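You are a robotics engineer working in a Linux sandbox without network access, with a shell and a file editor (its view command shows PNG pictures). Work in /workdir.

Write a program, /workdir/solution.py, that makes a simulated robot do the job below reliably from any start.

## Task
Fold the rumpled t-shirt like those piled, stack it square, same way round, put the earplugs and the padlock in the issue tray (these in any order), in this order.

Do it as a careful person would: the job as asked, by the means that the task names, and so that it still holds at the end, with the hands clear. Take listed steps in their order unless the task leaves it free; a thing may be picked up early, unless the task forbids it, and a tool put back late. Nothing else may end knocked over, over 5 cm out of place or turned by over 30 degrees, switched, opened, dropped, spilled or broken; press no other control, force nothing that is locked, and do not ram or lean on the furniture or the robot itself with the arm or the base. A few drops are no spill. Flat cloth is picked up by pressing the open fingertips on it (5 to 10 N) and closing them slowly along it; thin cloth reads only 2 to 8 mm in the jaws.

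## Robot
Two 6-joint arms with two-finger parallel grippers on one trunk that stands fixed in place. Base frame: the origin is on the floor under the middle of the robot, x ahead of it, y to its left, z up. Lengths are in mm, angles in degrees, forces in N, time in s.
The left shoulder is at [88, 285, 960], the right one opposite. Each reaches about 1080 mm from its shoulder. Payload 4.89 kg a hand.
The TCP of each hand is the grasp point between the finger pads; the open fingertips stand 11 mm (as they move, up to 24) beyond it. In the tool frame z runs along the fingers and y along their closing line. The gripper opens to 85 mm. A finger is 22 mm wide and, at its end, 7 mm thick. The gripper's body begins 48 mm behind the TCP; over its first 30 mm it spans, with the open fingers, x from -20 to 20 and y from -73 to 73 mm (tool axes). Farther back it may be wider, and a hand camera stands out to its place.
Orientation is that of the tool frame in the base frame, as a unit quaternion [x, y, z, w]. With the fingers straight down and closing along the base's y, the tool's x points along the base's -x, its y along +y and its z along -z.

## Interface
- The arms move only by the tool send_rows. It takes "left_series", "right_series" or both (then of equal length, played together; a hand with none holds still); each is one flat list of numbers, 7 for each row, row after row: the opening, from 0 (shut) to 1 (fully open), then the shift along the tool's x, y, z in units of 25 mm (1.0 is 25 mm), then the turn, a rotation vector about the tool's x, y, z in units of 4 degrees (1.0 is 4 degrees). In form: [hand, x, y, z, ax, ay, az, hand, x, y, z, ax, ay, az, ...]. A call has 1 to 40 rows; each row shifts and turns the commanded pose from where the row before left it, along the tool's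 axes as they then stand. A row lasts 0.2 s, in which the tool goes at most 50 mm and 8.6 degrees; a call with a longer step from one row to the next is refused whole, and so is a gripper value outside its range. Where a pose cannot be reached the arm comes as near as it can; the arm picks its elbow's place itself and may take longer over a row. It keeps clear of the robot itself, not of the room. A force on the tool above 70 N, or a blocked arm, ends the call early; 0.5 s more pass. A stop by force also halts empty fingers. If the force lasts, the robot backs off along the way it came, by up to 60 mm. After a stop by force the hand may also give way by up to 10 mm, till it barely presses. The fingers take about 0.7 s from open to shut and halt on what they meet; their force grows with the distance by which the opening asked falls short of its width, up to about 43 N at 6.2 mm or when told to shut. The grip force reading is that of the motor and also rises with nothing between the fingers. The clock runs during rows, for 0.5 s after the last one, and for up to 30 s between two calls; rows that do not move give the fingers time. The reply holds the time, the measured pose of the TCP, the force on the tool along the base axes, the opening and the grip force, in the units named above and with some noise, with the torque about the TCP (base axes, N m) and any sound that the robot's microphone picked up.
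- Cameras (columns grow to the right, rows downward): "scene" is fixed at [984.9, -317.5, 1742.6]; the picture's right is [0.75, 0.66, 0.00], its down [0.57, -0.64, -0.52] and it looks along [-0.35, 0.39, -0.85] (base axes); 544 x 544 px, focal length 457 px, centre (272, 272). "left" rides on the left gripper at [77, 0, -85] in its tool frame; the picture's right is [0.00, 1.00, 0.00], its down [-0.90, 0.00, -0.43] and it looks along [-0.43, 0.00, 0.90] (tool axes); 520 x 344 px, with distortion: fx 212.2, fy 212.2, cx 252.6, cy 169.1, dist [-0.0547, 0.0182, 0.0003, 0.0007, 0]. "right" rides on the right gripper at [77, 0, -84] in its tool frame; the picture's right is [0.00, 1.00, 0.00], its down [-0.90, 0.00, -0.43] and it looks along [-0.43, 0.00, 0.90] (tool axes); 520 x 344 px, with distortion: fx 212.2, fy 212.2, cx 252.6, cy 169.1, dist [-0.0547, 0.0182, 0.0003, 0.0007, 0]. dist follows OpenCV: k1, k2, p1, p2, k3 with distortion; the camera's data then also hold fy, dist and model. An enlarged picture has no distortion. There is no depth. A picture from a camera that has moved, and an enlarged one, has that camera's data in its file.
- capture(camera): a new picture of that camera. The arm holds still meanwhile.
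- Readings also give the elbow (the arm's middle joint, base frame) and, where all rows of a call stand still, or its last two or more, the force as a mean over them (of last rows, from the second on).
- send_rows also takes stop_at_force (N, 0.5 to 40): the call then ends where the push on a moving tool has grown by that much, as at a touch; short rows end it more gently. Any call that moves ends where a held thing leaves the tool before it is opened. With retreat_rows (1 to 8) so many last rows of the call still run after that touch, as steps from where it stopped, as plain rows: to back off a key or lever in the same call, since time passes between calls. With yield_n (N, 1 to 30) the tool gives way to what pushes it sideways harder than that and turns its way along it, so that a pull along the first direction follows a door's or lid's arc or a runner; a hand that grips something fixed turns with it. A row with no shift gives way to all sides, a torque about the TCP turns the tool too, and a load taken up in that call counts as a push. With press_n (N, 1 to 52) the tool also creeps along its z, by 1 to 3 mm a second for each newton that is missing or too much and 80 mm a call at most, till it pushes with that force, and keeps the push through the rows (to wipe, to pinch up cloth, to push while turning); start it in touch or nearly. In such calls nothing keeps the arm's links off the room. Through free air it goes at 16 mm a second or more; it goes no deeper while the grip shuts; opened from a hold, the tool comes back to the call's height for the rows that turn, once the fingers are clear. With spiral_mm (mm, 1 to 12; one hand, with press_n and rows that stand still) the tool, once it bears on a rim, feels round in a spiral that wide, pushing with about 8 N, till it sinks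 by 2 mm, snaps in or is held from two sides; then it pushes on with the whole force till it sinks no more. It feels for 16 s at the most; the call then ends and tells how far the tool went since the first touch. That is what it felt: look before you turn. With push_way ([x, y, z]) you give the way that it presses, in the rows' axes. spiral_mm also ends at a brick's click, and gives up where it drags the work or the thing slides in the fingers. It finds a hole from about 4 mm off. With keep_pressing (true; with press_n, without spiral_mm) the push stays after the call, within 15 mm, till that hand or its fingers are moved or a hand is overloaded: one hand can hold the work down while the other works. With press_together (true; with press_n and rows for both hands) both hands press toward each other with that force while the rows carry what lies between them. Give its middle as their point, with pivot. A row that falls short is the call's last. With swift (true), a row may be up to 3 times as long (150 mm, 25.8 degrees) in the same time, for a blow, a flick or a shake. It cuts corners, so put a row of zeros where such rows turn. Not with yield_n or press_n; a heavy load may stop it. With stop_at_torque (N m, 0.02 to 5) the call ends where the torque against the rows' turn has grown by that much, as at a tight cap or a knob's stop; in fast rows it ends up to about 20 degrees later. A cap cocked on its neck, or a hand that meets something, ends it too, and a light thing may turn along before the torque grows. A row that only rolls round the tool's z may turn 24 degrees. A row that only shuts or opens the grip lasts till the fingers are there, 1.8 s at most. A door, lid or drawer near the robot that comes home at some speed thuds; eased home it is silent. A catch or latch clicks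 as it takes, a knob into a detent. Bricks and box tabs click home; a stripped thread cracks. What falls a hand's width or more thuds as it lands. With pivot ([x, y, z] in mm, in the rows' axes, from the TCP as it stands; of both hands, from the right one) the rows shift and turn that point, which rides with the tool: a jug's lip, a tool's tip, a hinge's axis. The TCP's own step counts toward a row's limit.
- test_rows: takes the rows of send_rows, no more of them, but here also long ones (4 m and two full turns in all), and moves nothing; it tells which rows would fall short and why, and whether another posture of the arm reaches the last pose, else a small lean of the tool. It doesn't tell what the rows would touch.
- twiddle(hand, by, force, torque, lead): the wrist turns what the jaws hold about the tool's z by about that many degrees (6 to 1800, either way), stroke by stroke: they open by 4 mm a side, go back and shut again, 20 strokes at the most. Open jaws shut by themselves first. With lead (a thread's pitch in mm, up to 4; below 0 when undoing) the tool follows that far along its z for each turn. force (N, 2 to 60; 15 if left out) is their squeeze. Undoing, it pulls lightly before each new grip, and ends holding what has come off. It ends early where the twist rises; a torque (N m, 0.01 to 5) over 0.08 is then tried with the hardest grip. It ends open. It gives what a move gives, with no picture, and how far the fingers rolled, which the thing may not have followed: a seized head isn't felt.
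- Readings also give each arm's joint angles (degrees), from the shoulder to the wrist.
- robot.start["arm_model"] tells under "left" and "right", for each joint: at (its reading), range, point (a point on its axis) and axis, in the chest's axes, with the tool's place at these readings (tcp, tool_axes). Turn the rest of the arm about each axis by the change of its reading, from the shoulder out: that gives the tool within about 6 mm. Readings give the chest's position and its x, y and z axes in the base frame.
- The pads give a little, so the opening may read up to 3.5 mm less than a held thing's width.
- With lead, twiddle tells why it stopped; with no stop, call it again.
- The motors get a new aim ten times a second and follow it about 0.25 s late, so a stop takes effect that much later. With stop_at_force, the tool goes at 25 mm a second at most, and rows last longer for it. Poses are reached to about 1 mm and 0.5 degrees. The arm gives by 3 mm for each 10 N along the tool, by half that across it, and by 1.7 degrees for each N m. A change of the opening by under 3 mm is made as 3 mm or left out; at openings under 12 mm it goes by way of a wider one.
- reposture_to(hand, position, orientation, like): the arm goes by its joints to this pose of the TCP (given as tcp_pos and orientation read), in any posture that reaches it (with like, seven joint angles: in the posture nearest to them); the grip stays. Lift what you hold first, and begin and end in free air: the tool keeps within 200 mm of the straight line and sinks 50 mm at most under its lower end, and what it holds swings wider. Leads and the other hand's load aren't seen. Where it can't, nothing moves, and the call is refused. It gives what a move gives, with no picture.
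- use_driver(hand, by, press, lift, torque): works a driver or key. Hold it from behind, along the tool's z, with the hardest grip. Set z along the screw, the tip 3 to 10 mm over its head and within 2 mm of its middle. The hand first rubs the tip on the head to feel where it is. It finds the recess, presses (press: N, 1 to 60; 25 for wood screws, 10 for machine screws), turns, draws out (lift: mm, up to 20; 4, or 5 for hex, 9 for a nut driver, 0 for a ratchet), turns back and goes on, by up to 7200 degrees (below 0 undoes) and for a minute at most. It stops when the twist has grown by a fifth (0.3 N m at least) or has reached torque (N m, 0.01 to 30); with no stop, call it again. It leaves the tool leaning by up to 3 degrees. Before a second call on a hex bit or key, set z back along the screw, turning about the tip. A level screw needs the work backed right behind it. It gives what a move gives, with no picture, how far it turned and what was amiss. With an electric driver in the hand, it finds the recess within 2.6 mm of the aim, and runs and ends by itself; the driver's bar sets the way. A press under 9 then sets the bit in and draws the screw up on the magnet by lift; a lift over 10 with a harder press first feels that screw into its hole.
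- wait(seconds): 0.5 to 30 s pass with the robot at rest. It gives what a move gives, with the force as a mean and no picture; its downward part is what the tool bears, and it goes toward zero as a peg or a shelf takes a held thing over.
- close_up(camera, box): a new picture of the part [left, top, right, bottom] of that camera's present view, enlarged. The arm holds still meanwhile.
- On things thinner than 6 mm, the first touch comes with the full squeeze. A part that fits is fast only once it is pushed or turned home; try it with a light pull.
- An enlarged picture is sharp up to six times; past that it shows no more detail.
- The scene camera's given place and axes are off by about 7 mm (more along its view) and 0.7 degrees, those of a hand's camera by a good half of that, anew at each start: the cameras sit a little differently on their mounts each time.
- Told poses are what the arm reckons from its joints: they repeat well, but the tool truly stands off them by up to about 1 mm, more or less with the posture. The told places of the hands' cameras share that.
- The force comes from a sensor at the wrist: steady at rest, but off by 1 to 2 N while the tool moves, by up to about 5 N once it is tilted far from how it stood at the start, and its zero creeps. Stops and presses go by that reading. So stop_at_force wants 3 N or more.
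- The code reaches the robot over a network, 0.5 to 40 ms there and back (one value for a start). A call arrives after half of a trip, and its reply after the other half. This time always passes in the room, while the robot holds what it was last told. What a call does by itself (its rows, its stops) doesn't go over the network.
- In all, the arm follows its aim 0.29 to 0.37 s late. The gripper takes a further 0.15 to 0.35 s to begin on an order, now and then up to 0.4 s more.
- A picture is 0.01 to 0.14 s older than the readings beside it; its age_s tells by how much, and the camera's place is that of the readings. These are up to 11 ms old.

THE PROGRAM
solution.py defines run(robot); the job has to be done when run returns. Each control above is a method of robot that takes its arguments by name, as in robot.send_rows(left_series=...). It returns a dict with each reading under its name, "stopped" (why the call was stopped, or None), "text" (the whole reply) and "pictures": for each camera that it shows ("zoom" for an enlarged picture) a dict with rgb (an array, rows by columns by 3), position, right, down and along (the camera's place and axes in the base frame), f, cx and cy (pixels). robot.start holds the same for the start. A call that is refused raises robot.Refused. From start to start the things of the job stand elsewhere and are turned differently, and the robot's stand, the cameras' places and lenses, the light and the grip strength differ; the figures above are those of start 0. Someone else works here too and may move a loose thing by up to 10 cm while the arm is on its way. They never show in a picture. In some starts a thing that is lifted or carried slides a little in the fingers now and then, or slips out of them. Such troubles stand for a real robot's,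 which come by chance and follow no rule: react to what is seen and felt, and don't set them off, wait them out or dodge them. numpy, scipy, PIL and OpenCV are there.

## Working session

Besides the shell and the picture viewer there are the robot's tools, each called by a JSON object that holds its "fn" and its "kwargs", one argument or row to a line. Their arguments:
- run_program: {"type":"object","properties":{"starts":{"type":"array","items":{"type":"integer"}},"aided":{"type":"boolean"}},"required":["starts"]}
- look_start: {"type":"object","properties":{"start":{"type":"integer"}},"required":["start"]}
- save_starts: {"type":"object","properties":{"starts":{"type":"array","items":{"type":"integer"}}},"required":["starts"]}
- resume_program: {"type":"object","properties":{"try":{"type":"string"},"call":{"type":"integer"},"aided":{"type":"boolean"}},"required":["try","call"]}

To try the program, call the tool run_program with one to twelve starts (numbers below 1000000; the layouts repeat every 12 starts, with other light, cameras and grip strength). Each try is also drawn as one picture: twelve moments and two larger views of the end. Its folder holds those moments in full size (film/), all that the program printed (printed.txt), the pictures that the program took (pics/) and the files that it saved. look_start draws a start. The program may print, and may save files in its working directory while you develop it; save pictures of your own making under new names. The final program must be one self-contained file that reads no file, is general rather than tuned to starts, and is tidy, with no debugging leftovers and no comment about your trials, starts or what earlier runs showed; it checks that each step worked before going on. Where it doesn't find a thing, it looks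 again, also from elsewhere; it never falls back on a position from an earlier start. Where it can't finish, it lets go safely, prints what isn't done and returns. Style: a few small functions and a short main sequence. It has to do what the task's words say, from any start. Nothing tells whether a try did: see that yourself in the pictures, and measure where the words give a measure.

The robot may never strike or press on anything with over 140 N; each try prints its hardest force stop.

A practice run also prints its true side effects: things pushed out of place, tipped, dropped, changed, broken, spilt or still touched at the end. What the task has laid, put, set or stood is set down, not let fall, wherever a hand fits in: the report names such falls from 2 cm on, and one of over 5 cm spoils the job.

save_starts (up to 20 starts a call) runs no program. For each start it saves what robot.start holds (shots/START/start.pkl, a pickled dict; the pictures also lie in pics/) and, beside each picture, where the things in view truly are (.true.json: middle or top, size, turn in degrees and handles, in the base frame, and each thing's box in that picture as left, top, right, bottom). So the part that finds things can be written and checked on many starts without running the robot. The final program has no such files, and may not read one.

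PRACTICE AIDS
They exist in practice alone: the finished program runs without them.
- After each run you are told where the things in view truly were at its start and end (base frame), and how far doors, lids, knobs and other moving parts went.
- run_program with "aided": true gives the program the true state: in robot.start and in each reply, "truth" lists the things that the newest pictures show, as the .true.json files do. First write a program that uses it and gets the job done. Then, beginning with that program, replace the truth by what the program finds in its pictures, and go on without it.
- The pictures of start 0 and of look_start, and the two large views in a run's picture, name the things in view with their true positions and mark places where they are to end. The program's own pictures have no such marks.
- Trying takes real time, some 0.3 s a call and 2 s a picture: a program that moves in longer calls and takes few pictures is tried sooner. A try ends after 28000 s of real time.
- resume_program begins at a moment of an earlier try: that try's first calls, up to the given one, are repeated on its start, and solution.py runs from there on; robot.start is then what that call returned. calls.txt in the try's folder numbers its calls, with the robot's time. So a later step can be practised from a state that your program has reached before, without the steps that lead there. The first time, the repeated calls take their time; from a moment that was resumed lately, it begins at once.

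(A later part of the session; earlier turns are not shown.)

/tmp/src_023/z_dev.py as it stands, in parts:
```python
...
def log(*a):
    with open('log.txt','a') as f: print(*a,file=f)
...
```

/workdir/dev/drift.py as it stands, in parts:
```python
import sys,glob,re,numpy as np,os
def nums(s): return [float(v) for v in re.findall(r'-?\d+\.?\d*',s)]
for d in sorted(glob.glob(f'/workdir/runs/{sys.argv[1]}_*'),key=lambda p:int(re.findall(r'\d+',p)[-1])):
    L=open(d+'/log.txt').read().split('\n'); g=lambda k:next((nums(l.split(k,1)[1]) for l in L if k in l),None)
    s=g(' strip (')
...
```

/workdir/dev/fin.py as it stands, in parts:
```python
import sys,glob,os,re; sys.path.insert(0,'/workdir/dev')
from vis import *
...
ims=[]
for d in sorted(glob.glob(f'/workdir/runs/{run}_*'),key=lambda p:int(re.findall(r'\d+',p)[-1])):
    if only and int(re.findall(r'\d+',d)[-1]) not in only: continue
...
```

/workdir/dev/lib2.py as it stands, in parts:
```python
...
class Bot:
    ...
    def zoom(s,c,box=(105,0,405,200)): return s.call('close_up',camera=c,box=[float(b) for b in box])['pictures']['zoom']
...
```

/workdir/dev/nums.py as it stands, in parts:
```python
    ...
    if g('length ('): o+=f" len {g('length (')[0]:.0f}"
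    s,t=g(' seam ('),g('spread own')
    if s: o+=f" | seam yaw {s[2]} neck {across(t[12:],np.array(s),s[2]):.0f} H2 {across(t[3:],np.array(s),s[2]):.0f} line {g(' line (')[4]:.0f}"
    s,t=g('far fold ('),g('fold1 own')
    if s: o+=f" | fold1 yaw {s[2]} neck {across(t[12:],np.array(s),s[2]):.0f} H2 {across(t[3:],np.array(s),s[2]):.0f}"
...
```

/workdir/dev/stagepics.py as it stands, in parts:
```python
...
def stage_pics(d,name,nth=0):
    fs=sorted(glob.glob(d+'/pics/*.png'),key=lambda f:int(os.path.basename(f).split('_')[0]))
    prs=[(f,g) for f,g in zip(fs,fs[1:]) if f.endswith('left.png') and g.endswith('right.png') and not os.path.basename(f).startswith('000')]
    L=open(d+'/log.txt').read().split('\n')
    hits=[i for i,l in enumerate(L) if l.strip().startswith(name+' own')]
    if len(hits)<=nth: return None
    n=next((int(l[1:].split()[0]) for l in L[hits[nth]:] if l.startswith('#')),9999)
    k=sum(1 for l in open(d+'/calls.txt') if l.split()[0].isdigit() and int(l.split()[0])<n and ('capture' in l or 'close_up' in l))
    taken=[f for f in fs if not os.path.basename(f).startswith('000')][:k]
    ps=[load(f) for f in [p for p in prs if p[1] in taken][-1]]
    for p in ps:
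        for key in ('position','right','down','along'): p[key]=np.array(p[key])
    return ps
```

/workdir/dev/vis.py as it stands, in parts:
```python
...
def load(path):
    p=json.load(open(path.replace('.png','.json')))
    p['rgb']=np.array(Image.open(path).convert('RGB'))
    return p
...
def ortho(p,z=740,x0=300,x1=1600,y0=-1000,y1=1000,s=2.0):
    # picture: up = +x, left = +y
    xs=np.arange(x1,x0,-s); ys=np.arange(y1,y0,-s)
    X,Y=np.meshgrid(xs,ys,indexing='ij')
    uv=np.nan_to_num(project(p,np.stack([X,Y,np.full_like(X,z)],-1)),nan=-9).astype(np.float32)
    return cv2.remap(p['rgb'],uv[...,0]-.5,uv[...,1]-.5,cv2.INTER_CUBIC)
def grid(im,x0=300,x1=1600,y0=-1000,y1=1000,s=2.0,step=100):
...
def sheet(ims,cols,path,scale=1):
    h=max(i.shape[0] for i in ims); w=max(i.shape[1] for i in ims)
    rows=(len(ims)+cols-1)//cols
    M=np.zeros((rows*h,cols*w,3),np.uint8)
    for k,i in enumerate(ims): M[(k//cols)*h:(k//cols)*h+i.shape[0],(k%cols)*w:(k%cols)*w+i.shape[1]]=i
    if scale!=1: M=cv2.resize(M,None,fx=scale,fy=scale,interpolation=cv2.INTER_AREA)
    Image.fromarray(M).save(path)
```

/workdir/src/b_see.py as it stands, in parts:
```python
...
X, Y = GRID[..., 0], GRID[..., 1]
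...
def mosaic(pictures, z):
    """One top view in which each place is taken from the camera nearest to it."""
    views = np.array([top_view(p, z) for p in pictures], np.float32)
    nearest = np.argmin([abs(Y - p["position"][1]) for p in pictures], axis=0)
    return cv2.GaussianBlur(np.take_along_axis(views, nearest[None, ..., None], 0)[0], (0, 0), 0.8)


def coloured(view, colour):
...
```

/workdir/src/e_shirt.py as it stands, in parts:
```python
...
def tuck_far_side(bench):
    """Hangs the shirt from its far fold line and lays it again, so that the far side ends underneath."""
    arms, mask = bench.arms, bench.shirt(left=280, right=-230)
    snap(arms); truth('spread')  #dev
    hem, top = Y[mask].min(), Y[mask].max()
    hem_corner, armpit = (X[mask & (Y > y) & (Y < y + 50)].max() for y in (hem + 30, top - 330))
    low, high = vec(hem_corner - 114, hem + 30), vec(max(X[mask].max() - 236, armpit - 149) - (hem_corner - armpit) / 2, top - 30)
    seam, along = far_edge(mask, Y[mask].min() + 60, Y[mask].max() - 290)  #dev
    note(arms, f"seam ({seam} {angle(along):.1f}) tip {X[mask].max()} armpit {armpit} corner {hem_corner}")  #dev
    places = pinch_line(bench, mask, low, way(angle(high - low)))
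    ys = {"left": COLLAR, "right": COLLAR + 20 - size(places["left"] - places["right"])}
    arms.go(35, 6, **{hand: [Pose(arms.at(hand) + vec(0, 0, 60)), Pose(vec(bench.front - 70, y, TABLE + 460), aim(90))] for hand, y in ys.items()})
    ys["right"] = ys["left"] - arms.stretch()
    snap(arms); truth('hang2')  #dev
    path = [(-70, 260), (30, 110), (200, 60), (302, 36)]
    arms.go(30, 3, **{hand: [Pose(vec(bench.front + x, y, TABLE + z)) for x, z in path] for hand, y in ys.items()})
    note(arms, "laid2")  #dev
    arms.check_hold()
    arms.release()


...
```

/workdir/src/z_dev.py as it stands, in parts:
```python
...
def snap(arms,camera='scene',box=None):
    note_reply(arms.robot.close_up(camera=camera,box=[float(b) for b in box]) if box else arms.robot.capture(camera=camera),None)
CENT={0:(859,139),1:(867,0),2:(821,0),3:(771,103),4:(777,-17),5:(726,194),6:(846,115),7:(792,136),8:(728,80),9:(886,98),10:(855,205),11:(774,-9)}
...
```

View /workdir/pics/t.png

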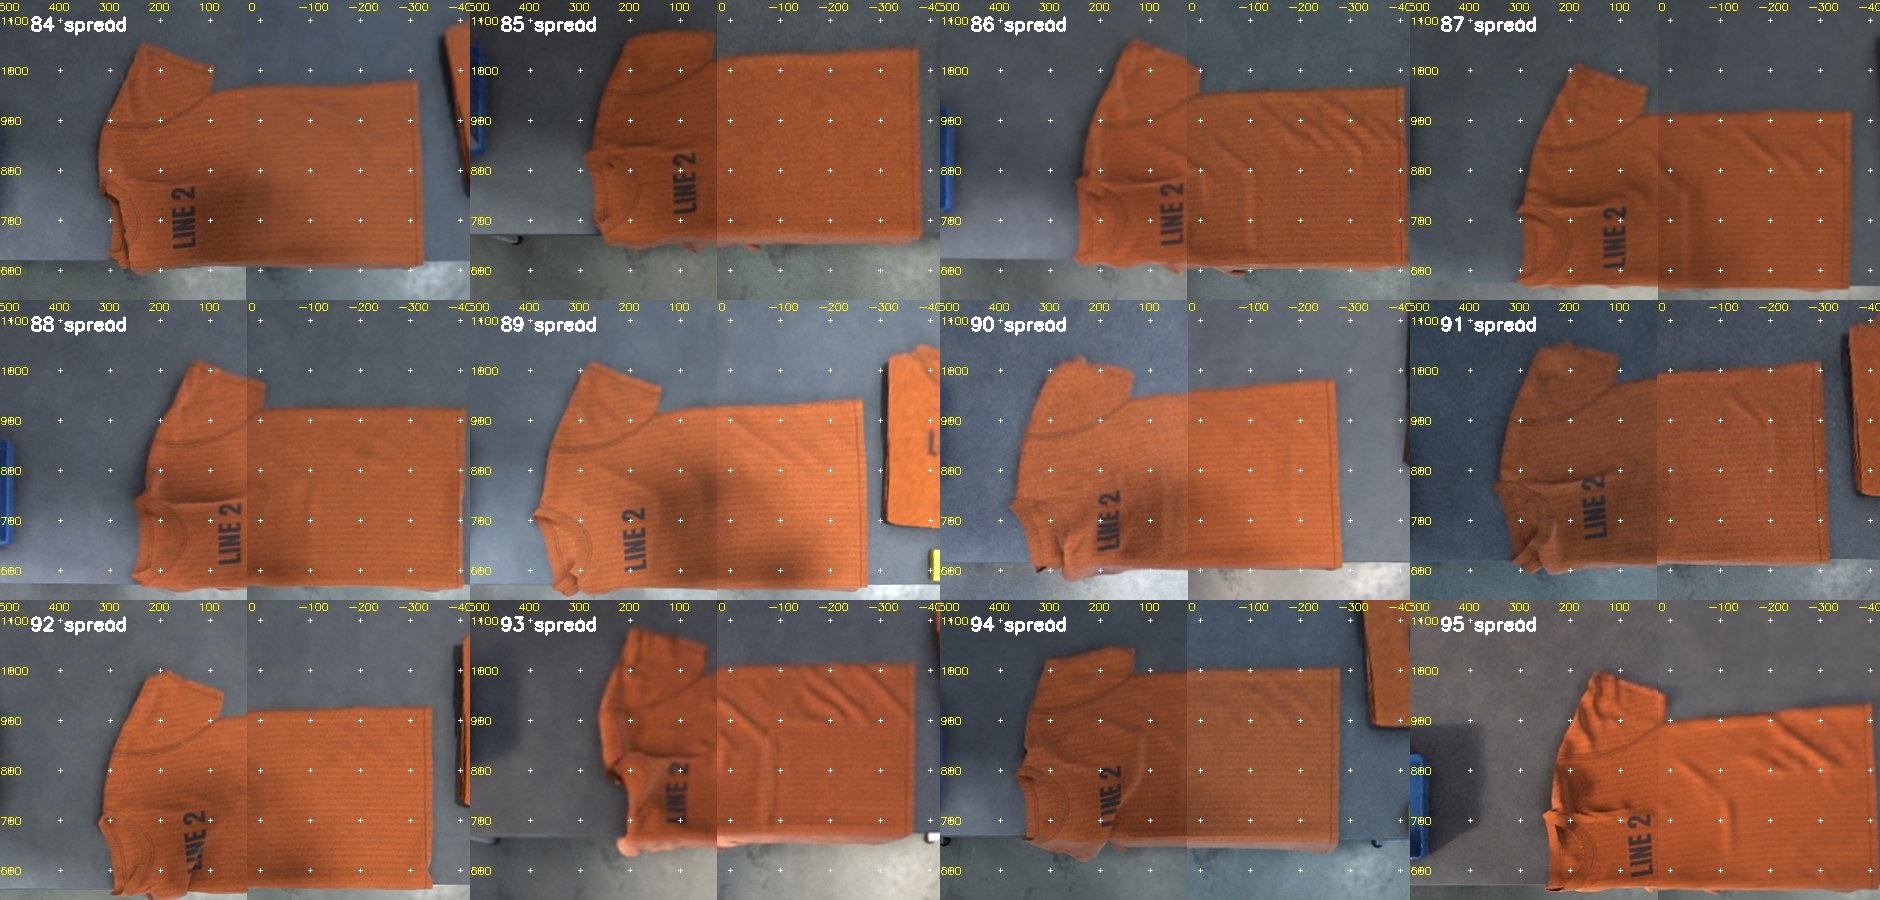

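```bash
cd /workdir && python3 dev/st.py 024 fold1,fold2 4 1.9 - 540,1080,-260,500
```

```text
(no output)
```

View /workdir/pics/t.png

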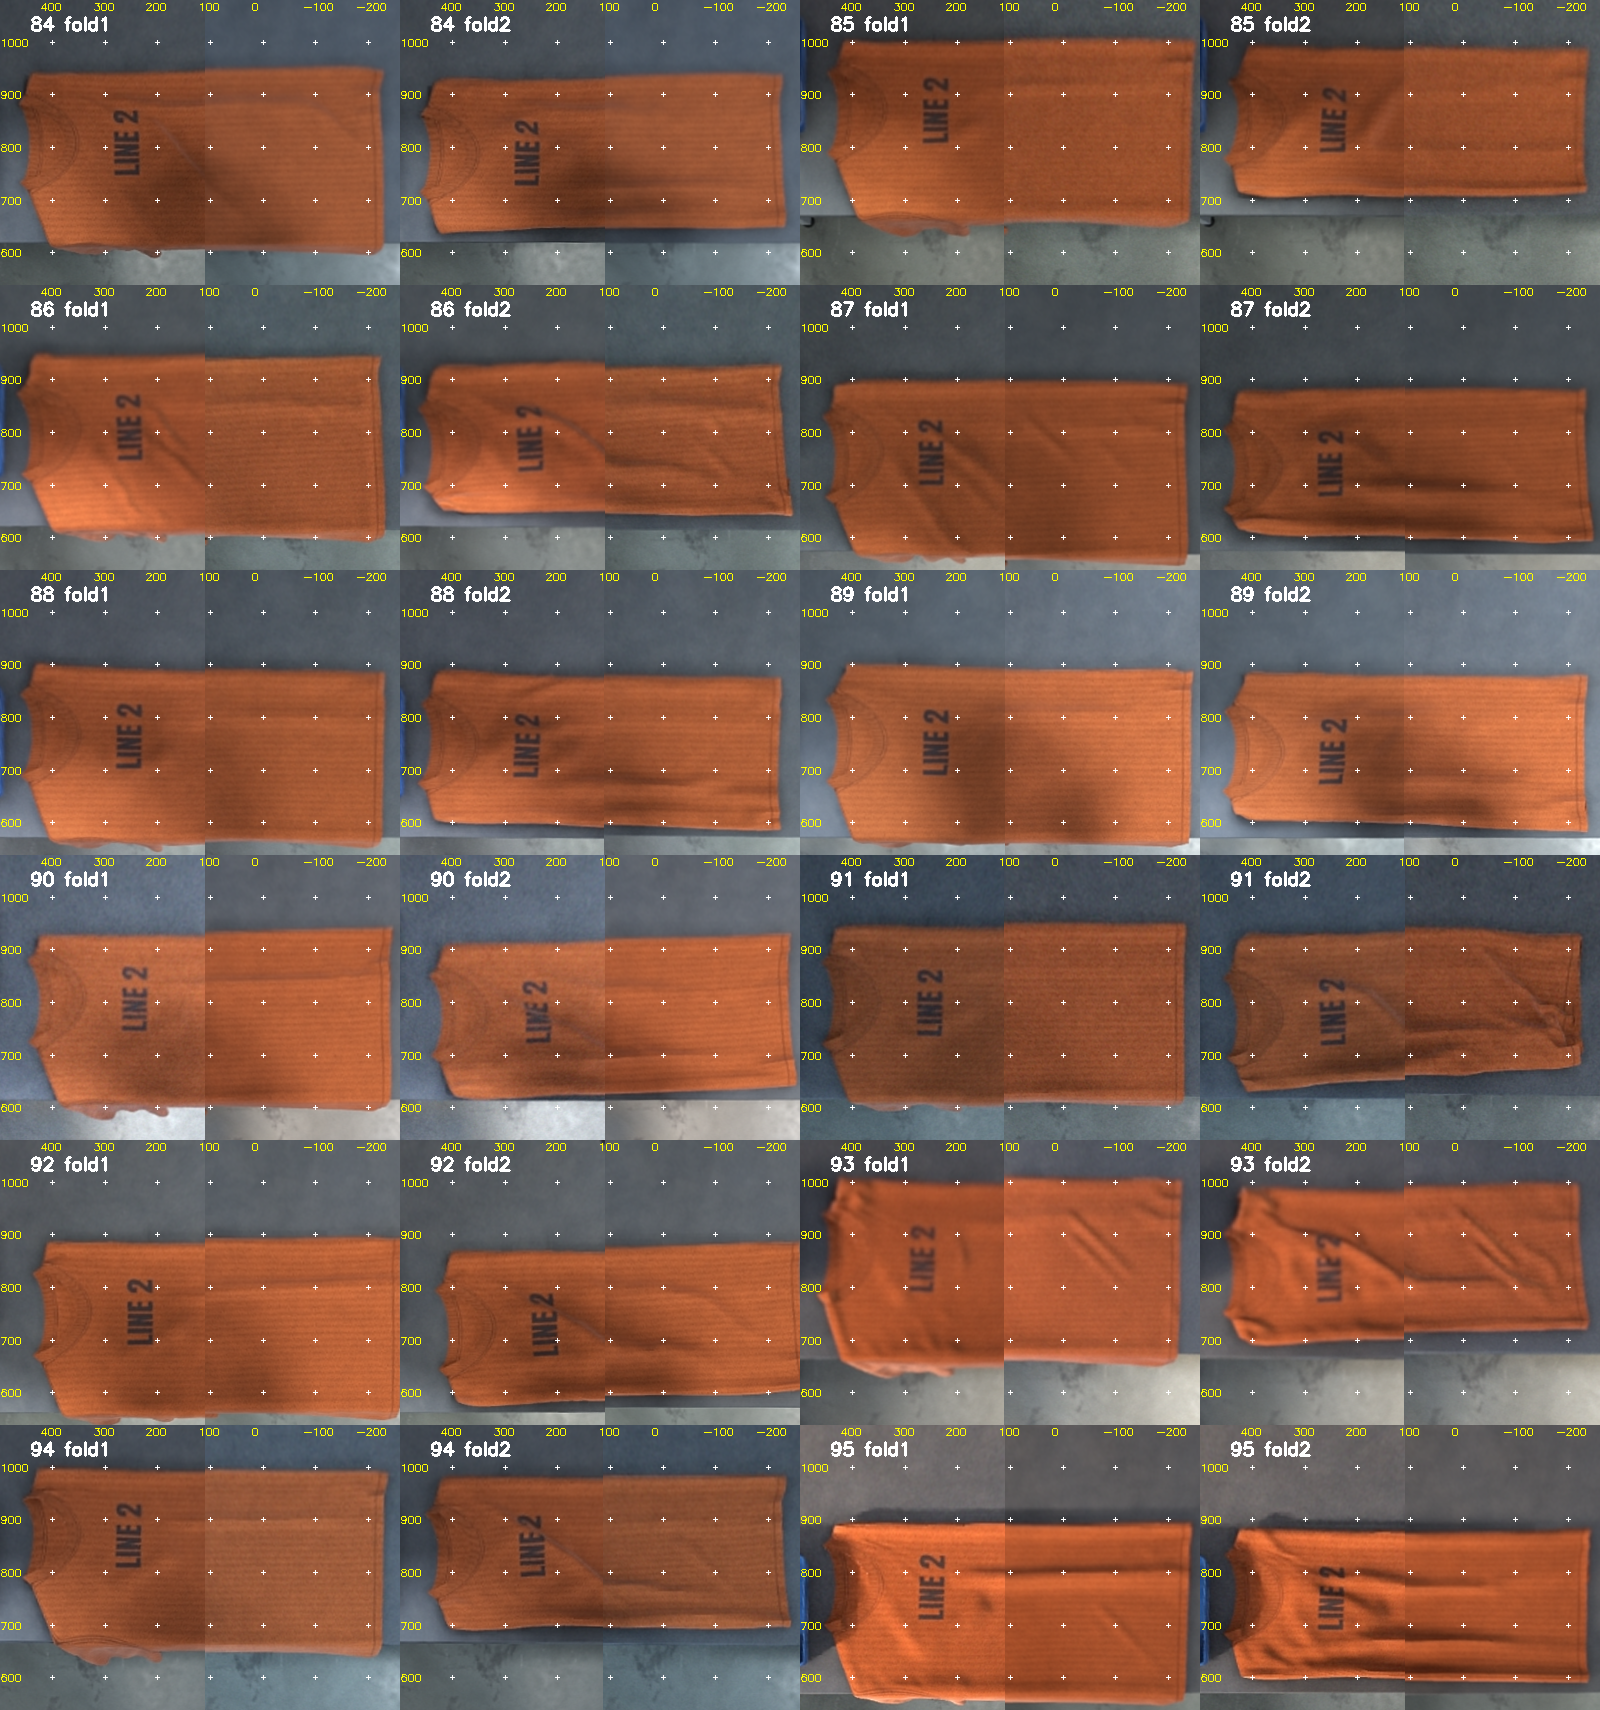

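```bash
cd /workdir && sed -n '/== (tuck_far_side)/,/== (tuck_lower_half)/p' runs/024_start86/log.txt | cut -c1-220; cat > dev/shoulder.py <<'E'
import sys,glob,os,re,pickle; sys.path.insert(0,'/workdir/dev')
from vis import *
nums=lambda t:[float(v) for v in re.findall(r'-?\d+\.?\d*',t)]
ims=[]; rows=[]
for run in sys.argv[1].split(','):
  for d in sorted(glob.glob(f'/workdir/runs/{run}_*'),key=lambda p:int(re.findall(r'\d+',p)[-1])):
    L=open(d+'/log.txt').read().split('\n')
    try:
        i=next(j for j,l in enumerate(L) if l.strip().startswith('spread own')); S=nums(L[i])
        n=next(int(l[1:].split()[0]) for l in L[i:] if l.startswith('#'))
        shut=next(l for l in L[i:] if ' shut ' in l); p=nums(shut.split('| l')[1])[:2]; w=nums(shut.split('| l')[1].split('w')[1])[0]
        F=nums(next(l for l in L if l.strip().startswith('fold1 own'))); ff=nums(next(l for l in L if 'far fold' in l).split('far fold')[1])
        feat=nums(next(l for l in L[i:] if ' tip ' in l).split(' tip ')[1])
    except StopIteration: continue
    a=np.radians(ff[2]-90); dist=-(np.array(F[12:14])-ff[:2])@[np.cos(a),np.sin(a)]
    fs=sorted(glob.glob(d+'/pics/*.png'),key=lambda f:int(os.path.basename(f).split('_')[0]))
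    k=sum(1 for l in open(d+'/calls.txt') if l.split()[0].isdigit() and int(l.split()[0])<n and ('capture' in l or 'close_up' in l))
    taken=[f for f in fs if not os.path.basename(f).startswith('000')][:k]
    f=[f for f in taken if f.endswith('left.png')][-1]; g=[f for f in taken if f.endswith('right.png')][-1]
    s=1.5; box=(p[0]-200,p[0]+280,p[1]-330,p[1]+70,s)
    im=np.ascontiguousarray(ortho(load(f),744,*box)); px=lambda x,y:(int((box[3]-y)/s),int((box[1]-x)/s))
    cv2.drawMarker(im,px(*p),(0,255,0),cv2.MARKER_CROSS,9,1); cv2.drawMarker(im,px(p[0]+134-dist,p[1]),(255,255,0),cv2.MARKER_TILTED_CROSS,7,1)
    cv2.circle(im,px(*S[12:14]),3,(0,255,255),1)
    cv2.putText(im,f'{os.path.basename(d)[9:]} d{dist:.0f} w{w}',(5,16),0,.5,(255,255,255),1); ims.append(im)
    rows.append((os.path.basename(d),f,g,p,dist,feat,S))
    print(os.path.basename(d),'d',round(dist),'pinch',p,'ideal-tip',round(p[0]+134-dist-feat[0]),'-armpit',round(p[0]+134-dist-feat[1]),'-corner',round(p[0]+134-dist-feat[2]),'-neck',round(p[0]+134-dist-S[12]))
pickle.dump(rows,open('/tmp/shoulder.pkl','wb'))
sheet(ims,6,'/workdir/pics/t.png',1)
E
python3 dev/shoulder.py 023,024
```

```text
#105 t=163.2 w=844 == (tuck_far_side)
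    spread own [[619, -402, 615], [974, -404, 742], [1037, 155, 745], [618, 87, 481]] neck [697, 242, 742] open 0.7 top 765.0
#109 t=165.0 w=846 seam ([ 961. -197.] 91.7) tip 1058.0 armpit 956.0 corner 966.0
#109 t=165.0 w=846 line ([816. 233.] [ 854. -411.] 645)
#112 t=173.4 w=877 touch | l [817, 209, 765] F[0, 0, 1] w42.4 g0.2 | r [852, -385, 765] F[0, 0, 2] w42.8 g0.2
#113 t=179.1 w=924 shut | l [818, 209, 766] F[0, 0, 8] w6.8 g2.9 | r [852, -386, 767] F[1, 0, 7] w4.0 g7.9
#114 t=186.2 w=986 again | l [818, 209, 767] F[0, 0, 1] w4.0 g8.4 | r [852, -385, 768] F[0, 0, 0] w3.2 g31.0
#115 t=187.8 w=1008 again | l [818, 209, 767] F[0, 0, 1] w3.2 g30.7 | r [852, -385, 768] F[0, 0, 0] w3.2 g31.0
#117 t=195.7 w=1099 taut | l [548, 446, 1196] F[0, -3, 0] w3.2 g31.2 | r [553, -194, 1198] F[0, 3, -2] w3.2 g30.9
    hang2 own [[549, -200, 828], [566, -194, 1072], [564, 353, 978], [536, 322, 700]] neck [542, 468, 1046] open 0.08 top 1190.0
#119 t=201.7 w=1188 laid2 | l [922, 417, 777] F[-1, -4, 0] w3.2 g31.0 | r [923, -225, 779] F[-1, 3, -1] w3.2 g30.5
#121 t=204.4 w=1208 == (tuck_near_side)
    fold1 own [[606, -225, 716], [832, -205, 742], [737, 329, 741], [591, 286, 578]] neck [795, 444, 742] open 0.65 top 768.0
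#125 t=207.8 w=1216 far fold ([944.  95.] 89.7)
#125 t=207.8 w=1216 line ([663. 423.] [ 659. -230.] 653)
#128 t=215.2 w=1244 touch | l [662, 398, 765] F[0, -1, 1] w42.4 g0.2 | r [661, -208, 765] F[0, 0, 2] w42.4 g0.4
#129 t=221.5 w=1309 shut | l [681, 397, 766] F[-1, -1, 7] w4.8 g6.4 | r [679, -208, 767] F[0, 1, 7] w3.2 g30.4
#130 t=228.2 w=1410 again | l [681, 397, 767] F[0, -1, 3] w4.0 g8.1 | r [679, -208, 767] F[0, 1, 7] w3.2 g30.9
#131 t=234.5 w=1477 again | l [681, 397, 766] F[0, 0, 3] w3.6 g11.1 | r [679, -208, 767] F[-1, 1, 7] w3.2 g31.2
#132 t=240.9 w=1540 again | l [681, 397, 766] F[0, -1, 2] w4.0 g7.6 | r [679, -208, 767] F[-1, 1, 7] w3.2 g31.0
#133 t=244.4 w=1578 carried | l [865, 398, 958] F[0, 0, 0] w3.6 g7.9 | r [861, -207, 956] F[-1, 0, -1] w2.9 g30.3
#134 t=246.4 w=1594 taut | l [865, 417, 958] F[0, -3, 0] w3.6 g7.6 | r [861, -226, 957] F[0, 2, -1] w2.9 g31.2
#135 t=250.1 w=1631 carried | l [668, 418, 776] F[0, -2, 1] w3.6 g8.2 | r [664, -226, 776] F[-1, 3, 0] w2.9 g30.9
#137 t=252.8 w=1657 == (tuck_lower_half)
023_start72 d 368 pinch [819.0, 318.0] ideal-tip -477 -armpit -383 -corner -401 -neck -123
023_start73 d 433 pinch [897.0, 431.0] ideal-tip -498 -armpit -450 -corner -454 -neck -180
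023_start74 d 381 pinch [808.0, 280.0] ideal-tip -487 -armpit -389 -corner -401 -neck -155
023_start75 d 324 pinch [772.0, 300.0] ideal-tip -424 -armpit -328 -corner -326 -neck -75
023_start76 d 323 pinch [772.0, 320.0] ideal-tip -433 -armpit -341 -corner -363 -neck -66
023_start77 d 303 pinch [745.0, 316.0] ideal-tip -396 -armpit -322 -corner -334 -neck -28
023_start78 d 366 pinch [815.0, 296.0] ideal-tip -471 -armpit -371 -corner -377 -neck -108
023_start79 d 370 pinch [809.0, 318.0] ideal-tip -479 -armpit -391 -corner -411 -neck -111
023_start80 d 320 pinch [775.0, 301.0] ideal-tip -427 -armpit -339 -corner -351 -neck -68
023_start81 d 396 pinch [877.0, 254.0] ideal-tip -473 -armpit -413 -corner -419 -neck -140
023_start82 d 398 pinch [851.0, 302.0] ideal-tip -483 -armpit -417 -corner -425 -neck -139
023_start83 d 291 pinch [751.0, 297.0] ideal-tip -396 -armpit -314 -corner -332 -neck -30
024_start84 d 345 pinch [813.0, 298.0] ideal-tip -450 -armpit -366 -corner -376 -neck -101
024_start85 d 397 pinch [876.0, 246.0] ideal-tip -467 -armpit -415 -corner -429 -neck -142
024_start86 d 370 pinch [818.0, 209.0] ideal-tip -476 -armpit -374 -corner -384 -neck -115
024_start87 d 321 pinch [772.0, 265.0] ideal-tip -425 -armpit -329 -corner -333 -neck -65
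024_start88 d 309 pinch [780.0, 204.0] ideal-tip -411 -armpit -319 -corner -319 -neck -60
024_start89 d 332 pinch [772.0, 349.0] ideal-tip -440 -armpit -350 -corner -366 -neck -64
024_start90 d 318 pinch [786.0, 343.0] ideal-tip -422 -armpit -348 -corner -378 -neck -58
024_start91 d 362 pinch [828.0, 312.0] ideal-tip -454 -armpit -390 -corner -416 -neck -95
024_start92 d 287 pinch [766.0, 292.0] ideal-tip -385 -armpit -305 -corner -313 -neck -17
024_start93 d 415 pinch [858.0, 232.0] ideal-tip -507 -armpit -431 -corner -435 -neck -153
024_start94 d 395 pinch [845.0, 323.0] ideal-tip -462 -armpit -412 -corner -420 -neck -136
024_start95 d 300 pinch [745.0, 212.0] ideal-tip -415 -armpit -325 -corner -353 -neck -55
```

View /workdir/pics/t.png

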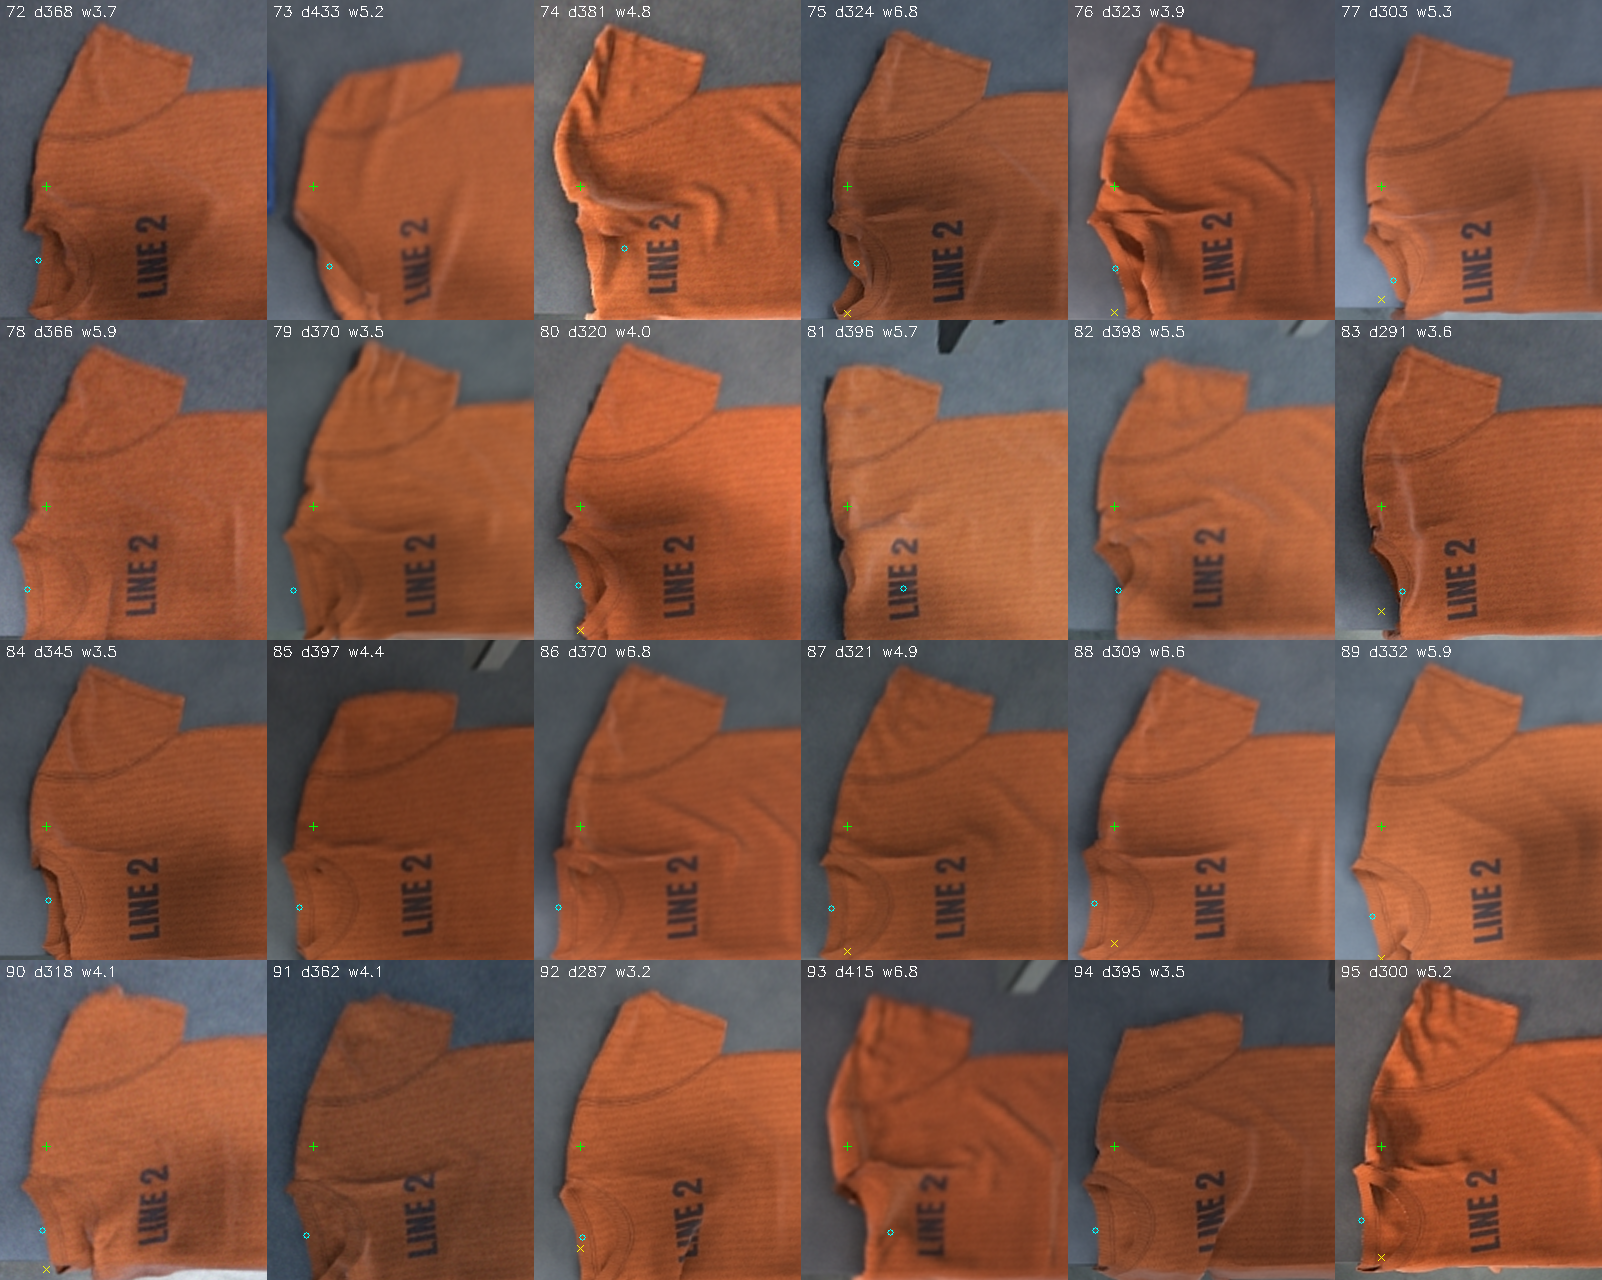

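```bash
cd /workdir && sed -i "s/F=nums(next(l for l in L if l.strip().startswith('fold1 own')))/F=nums(next(l for l in L if l.strip().startswith('fold1 own')).split('own')[1])/" dev/shoulder.py && python3 dev/shoulder.py 021,022,023,024 && cat > /tmp/seam.py <<'E'
import sys,pickle; sys.path.insert(0,'/workdir/dev'); sys.path.insert(0,'/workdir')
from vis import load,sheet
exec(open('/workdir/src/a_geo.py').read()); exec(open('/workdir/src/b_see.py').read())
rows=pickle.load(open('/tmp/shoulder.pkl','rb')); out=[]
for name,f,g,p,dist,feat,S in rows:
    P=load(f)
    for k in ('position','right','down','along'): P[k]=np.array(P[k])
    view=mosaic([P],744); grey=np.log(view[...,0]+10)
    mask=ndimage.binary_erosion(coloured(view,'orange'),iterations=5)
    ridge=ndimage.gaussian_filter(grey,(1.3,2),order=(2,0))*mask
    band=(Y>p[1]-75)&(Y<p[1]-5)
    prof=np.array([np.percentile(ridge[i][band[i]],30) for i in range(len(X))])
    xs=X[:,0]; ok=(xs>p[0]+40)&(xs<p[0]+115)
    x=xs[np.argmax(prof*ok)]
    out.append((dist,x-p[0],feat[0]-p[0],feat[1]-p[0],feat[2]-p[0],p[0]-S[12]))
    print(name,'d',round(dist),'seam-pinch',x-p[0],'sum',round(dist+x-p[0]),round(prof[ok].max()*1000,1))
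o=np.array(out); print(o.std(0),[round(np.std(o[:,0]+o[:,k]),1) for k in (1,2,3,4)], np.std(o[:,0]-o[:,5]))
E
python3 /tmp/seam.py
```

```text
Traceback (most recent call last):
  File "/workdir/dev/shoulder.py", line 7, in <module>
    L=open(d+'/log.txt').read().split('\n')
      ~~~~^^^^^^^^^^^^^^
FileNotFoundError: [Errno 2] No such file or directory: '/workdir/runs/021_start63/log.txt'
python3.13: can't open file '/tmp/seam.py': [Errno 2] No such file or directory
```

```bash
cd /workdir && ls runs | tr '\n' ' ' | cut -c1-3000 | tail -c 900; python3 dev/shoulder.py 022,023,024; cat > /tmp/seam.py <<'E'
import sys,pickle; sys.path.insert(0,'/workdir/dev'); sys.path.insert(0,'/workdir')
from vis import load,sheet
exec(open('/workdir/src/a_geo.py').read()); exec(open('/workdir/src/b_see.py').read())
rows=pickle.load(open('/tmp/shoulder.pkl','rb')); out=[]
for name,f,g,p,dist,feat,S in rows:
    P=load(f)
    for k in ('position','right','down','along'): P[k]=np.array(P[k])
    view=mosaic([P],744); grey=np.log(view[...,0]+10)
    mask=ndimage.binary_erosion(coloured(view,'orange'),iterations=5)
    ridge=ndimage.gaussian_filter(grey,(1.3,2),order=(2,0))*mask
    band=(Y>p[1]-75)&(Y<p[1]-5)
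    prof=np.array([np.percentile(ridge[i][band[i]],30) for i in range(len(X))])
    xs=X[:,0]; ok=(xs>p[0]+40)&(xs<p[0]+115)
    x=xs[np.argmax(prof*ok)]
    out.append((dist,x-p[0],feat[0]-p[0],feat[1]-p[0],feat[2]-p[0],p[0]-S[12]))
    print(name,'d',round(dist),'seam-pinch',x-p[0],'sum',round(dist+x-p[0]),round(prof[ok].max()*1000,1))
o=np.array(out); print(o.std(0),[round(np.std(o[:,0]+o[:,k]),1) for k in (1,2,3,4)], np.std(o[:,0]-o[:,5]))
E
python3 /tmp/seam.py
```

```text
start24 014_start36 014_start37 014_start38 014_start39 014_start40 014_start41 014_start42 014_start43 014_start44 014_start45 014_start46 014_start47 015_start24 015_start25 015_start26 016_start3 016_start4 016_start5 016_start6 016_start7 016_start8 017_start24 018_start48 018_start49 018_start50 018_start51 018_start52 018_start53 018_start54 018_start55 018_start56 018_start57 018_start58 018_start59 019_start0 019_start1 019_start2 020_start60 020_start61 020_start62 020_start63 020_start64 020_start65 020_start66 020_start67 020_start68 020_start69 020_start70 020_start71 021_start63 022_start64 023_start72 023_start73 023_start74 023_start75 023_start76 023_start77 023_start78 023_start79 023_start80 023_start81 023_start82 023_start83 024_start84 024_start85 024_start86 024_start87 024_start88 024_start89 024_start90 024_start91 024_start92 024_start93 024_start94 024_start95 
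023_start72 d 368 seam-pinch 75.0 sum 443 9.6
023_start73 d 433 seam-pinch 79.0 sum 512 5.1
023_start74 d 381 seam-pinch 76.0 sum 457 7.1
023_start75 d 324 seam-pinch 64.0 sum 388 8.1
023_start76 d 323 seam-pinch 74.0 sum 397 7.6
023_start77 d 303 seam-pinch 55.0 sum 358 9.0
023_start78 d 366 seam-pinch 75.0 sum 441 8.1
023_start79 d 370 seam-pinch 77.0 sum 447 5.7
023_start80 d 320 seam-pinch 71.0 sum 391 10.4
023_start81 d 396 seam-pinch 71.0 sum 467 0.8
023_start82 d 398 seam-pinch 69.0 sum 467 5.9
023_start83 d 291 seam-pinch 73.0 sum 364 9.1
024_start84 d 345 seam-pinch 73.0 sum 418 9.9
024_start85 d 397 seam-pinch 76.0 sum 473 6.7
024_start86 d 370 seam-pinch 72.0 sum 442 6.3
024_start87 d 321 seam-pinch 72.0 sum 393 7.1
024_start88 d 309 seam-pinch 74.0 sum 383 7.4
024_start89 d 332 seam-pinch 72.0 sum 404 7.8
024_start90 d 318 seam-pinch 82.0 sum 400 7.8
024_start91 d 362 seam-pinch 72.0 sum 434 8.4
024_start92 d 287 seam-pinch 70.0 sum 357 9.3
024_start93 d 415 seam-pinch 66.0 sum 481 2.3
024_start94 d 395 seam-pinch 79.0 sum 474 7.3
024_start95 d 300 seam-pinch 87.0 sum 387 7.0
[41.05665862  6.06847501 14.06902626  6.86729366 14.21755566  9.87702159] [np.float64(42.2), np.float64(33.7), np.float64(40.6), np.float64(40.3)] 43.96348591147427Traceback (most recent call last):
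  File "/workdir/dev/shoulder.py", line 7, in <module>
    L=open(d+'/log.txt').read().split('\n')
      ~~~~^^^^^^^^^^^^^^
FileNotFoundError: [Errno 2] No such file or directory: '/workdir/runs/022_start64/log.txt'
```

```bash
cd /workdir && python3 dev/shoulder.py 023,024; python3 /tmp/seam.py
```

```text
023_start72 d 143 pinch [819.0, 318.0] ideal-tip -252 -armpit -158 -corner -176 -neck 102
023_start73 d 158 pinch [897.0, 431.0] ideal-tip -223 -armpit -175 -corner -179 -neck 95
023_start74 d 157 pinch [808.0, 280.0] ideal-tip -263 -armpit -165 -corner -177 -neck 69
023_start75 d 144 pinch [772.0, 300.0] ideal-tip -244 -armpit -148 -corner -146 -neck 105
023_start76 d 137 pinch [772.0, 320.0] ideal-tip -247 -armpit -155 -corner -177 -neck 120
023_start77 d 146 pinch [745.0, 316.0] ideal-tip -239 -armpit -165 -corner -177 -neck 129
023_start78 d 134 pinch [815.0, 296.0] ideal-tip -239 -armpit -139 -corner -145 -neck 124
023_start79 d 138 pinch [809.0, 318.0] ideal-tip -247 -armpit -159 -corner -179 -neck 121
023_start80 d 141 pinch [775.0, 301.0] ideal-tip -248 -armpit -160 -corner -172 -neck 111
023_start81 d 161 pinch [877.0, 254.0] ideal-tip -238 -armpit -178 -corner -184 -neck 95
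023_start82 d 137 pinch [851.0, 302.0] ideal-tip -222 -armpit -156 -corner -164 -neck 122
023_start83 d 141 pinch [751.0, 297.0] ideal-tip -246 -armpit -164 -corner -182 -neck 120
024_start84 d 128 pinch [813.0, 298.0] ideal-tip -233 -armpit -149 -corner -159 -neck 116
024_start85 d 134 pinch [876.0, 246.0] ideal-tip -204 -armpit -152 -corner -166 -neck 121
024_start86 d 151 pinch [818.0, 209.0] ideal-tip -257 -armpit -155 -corner -165 -neck 104
024_start87 d 151 pinch [772.0, 265.0] ideal-tip -255 -armpit -159 -corner -163 -neck 105
024_start88 d 129 pinch [780.0, 204.0] ideal-tip -231 -armpit -139 -corner -139 -neck 120
024_start89 d 147 pinch [772.0, 349.0] ideal-tip -255 -armpit -165 -corner -181 -neck 121
024_start90 d 114 pinch [786.0, 343.0] ideal-tip -218 -armpit -144 -corner -174 -neck 146
024_start91 d 142 pinch [828.0, 312.0] ideal-tip -234 -armpit -170 -corner -196 -neck 125
024_start92 d 128 pinch [766.0, 292.0] ideal-tip -226 -armpit -146 -corner -154 -neck 142
024_start93 d 137 pinch [858.0, 232.0] ideal-tip -229 -armpit -153 -corner -157 -neck 125
024_start94 d 129 pinch [845.0, 323.0] ideal-tip -196 -armpit -146 -corner -154 -neck 130
024_start95 d 118 pinch [745.0, 212.0] ideal-tip -233 -armpit -143 -corner -171 -neck 127
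023_start72 d 143 seam-pinch 75.0 sum 218 9.6
023_start73 d 158 seam-pinch 79.0 sum 237 5.1
023_start74 d 157 seam-pinch 76.0 sum 233 7.1
023_start75 d 144 seam-pinch 64.0 sum 208 8.1
023_start76 d 137 seam-pinch 74.0 sum 211 7.6
023_start77 d 146 seam-pinch 55.0 sum 201 9.0
023_start78 d 134 seam-pinch 75.0 sum 209 8.1
023_start79 d 138 seam-pinch 77.0 sum 215 5.7
023_start80 d 141 seam-pinch 71.0 sum 212 10.4
023_start81 d 161 seam-pinch 71.0 sum 232 0.8
023_start82 d 137 seam-pinch 69.0 sum 206 5.9
023_start83 d 141 seam-pinch 73.0 sum 214 9.1
024_start84 d 128 seam-pinch 73.0 sum 201 9.9
024_start85 d 134 seam-pinch 76.0 sum 210 6.7
024_start86 d 151 seam-pinch 72.0 sum 223 6.3
024_start87 d 151 seam-pinch 72.0 sum 223 7.1
024_start88 d 129 seam-pinch 74.0 sum 203 7.4
024_start89 d 147 seam-pinch 72.0 sum 219 7.8
024_start90 d 114 seam-pinch 82.0 sum 196 7.8
024_start91 d 142 seam-pinch 72.0 sum 214 8.4
024_start92 d 128 seam-pinch 70.0 sum 198 9.3
024_start93 d 137 seam-pinch 66.0 sum 203 2.3
024_start94 d 129 seam-pinch 79.0 sum 208 7.3
024_start95 d 118 seam-pinch 87.0 sum 205 7.0
[11.57213808  6.06847501 14.06902626  6.86729366 14.21755566  9.87702159] [np.float64(10.7), np.float64(16.1), np.float64(10.4), np.float64(13.6)] 16.04473670648312
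```

```bash
cd /workdir && cat > /tmp/v93.py <<'E'
import sys,glob,os; sys.path.insert(0,'/workdir/dev')
from vis import *
d='/workdir/runs/024_start93'; N=lambda f:int(os.path.basename(f).split('_')[0])
z=sorted(map(N,glob.glob(d+'/pics/*zoom.png')))[1]
fs=sorted(glob.glob(d+'/pics/*right.png'),key=N); i=max(k for k,f in enumerate(fs) if N(f)<z)
a=(640,1260,-660,60,1.3)
sheet([grid(ortho(load(f),786,*a),*a) for f in fs[i:i+3]],3,'/workdir/pics/t.png')
E
python3 /tmp/v93.py; ls runs/024_start93/film; grep -n '' runs/024_start93/calls.txt | sed -n '200,222p' | cut -c1-200
```

```text
00_0s.png
01_25s.png
02_61s.png
03_85s.png
04_115s.png
05_162s.png
06_192s.png
07_236s.png
08_279s.png
09_320s.png
10_453s.png
11_481s.png
200:200 381.7 s send_rows
201:201 386.5 s send_rows
202:202 386.6 s capture
203:203 386.6 s capture
204:204 386.8 s close_up
205:205 390.9 s send_rows
206:206 393.9 s send_rows
207:207 395.0 s send_rows
208:208 397.3 s send_rows
209:209 404.8 s send_rows
210:210 406.3 s send_rows
211:211 410.8 s send_rows
212:212 410.8 s capture
213:213 410.9 s capture
214:214 414.3 s send_rows
215:215 417.7 s send_rows
216:216 418.6 s send_rows
217:217 421.4 s send_rows
218:218 422.3 s send_rows
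219:219 426.5 s send_rows
220:220 426.5 s capture
221:221 426.6 s capture
222:222 430.6 s send_rows
```

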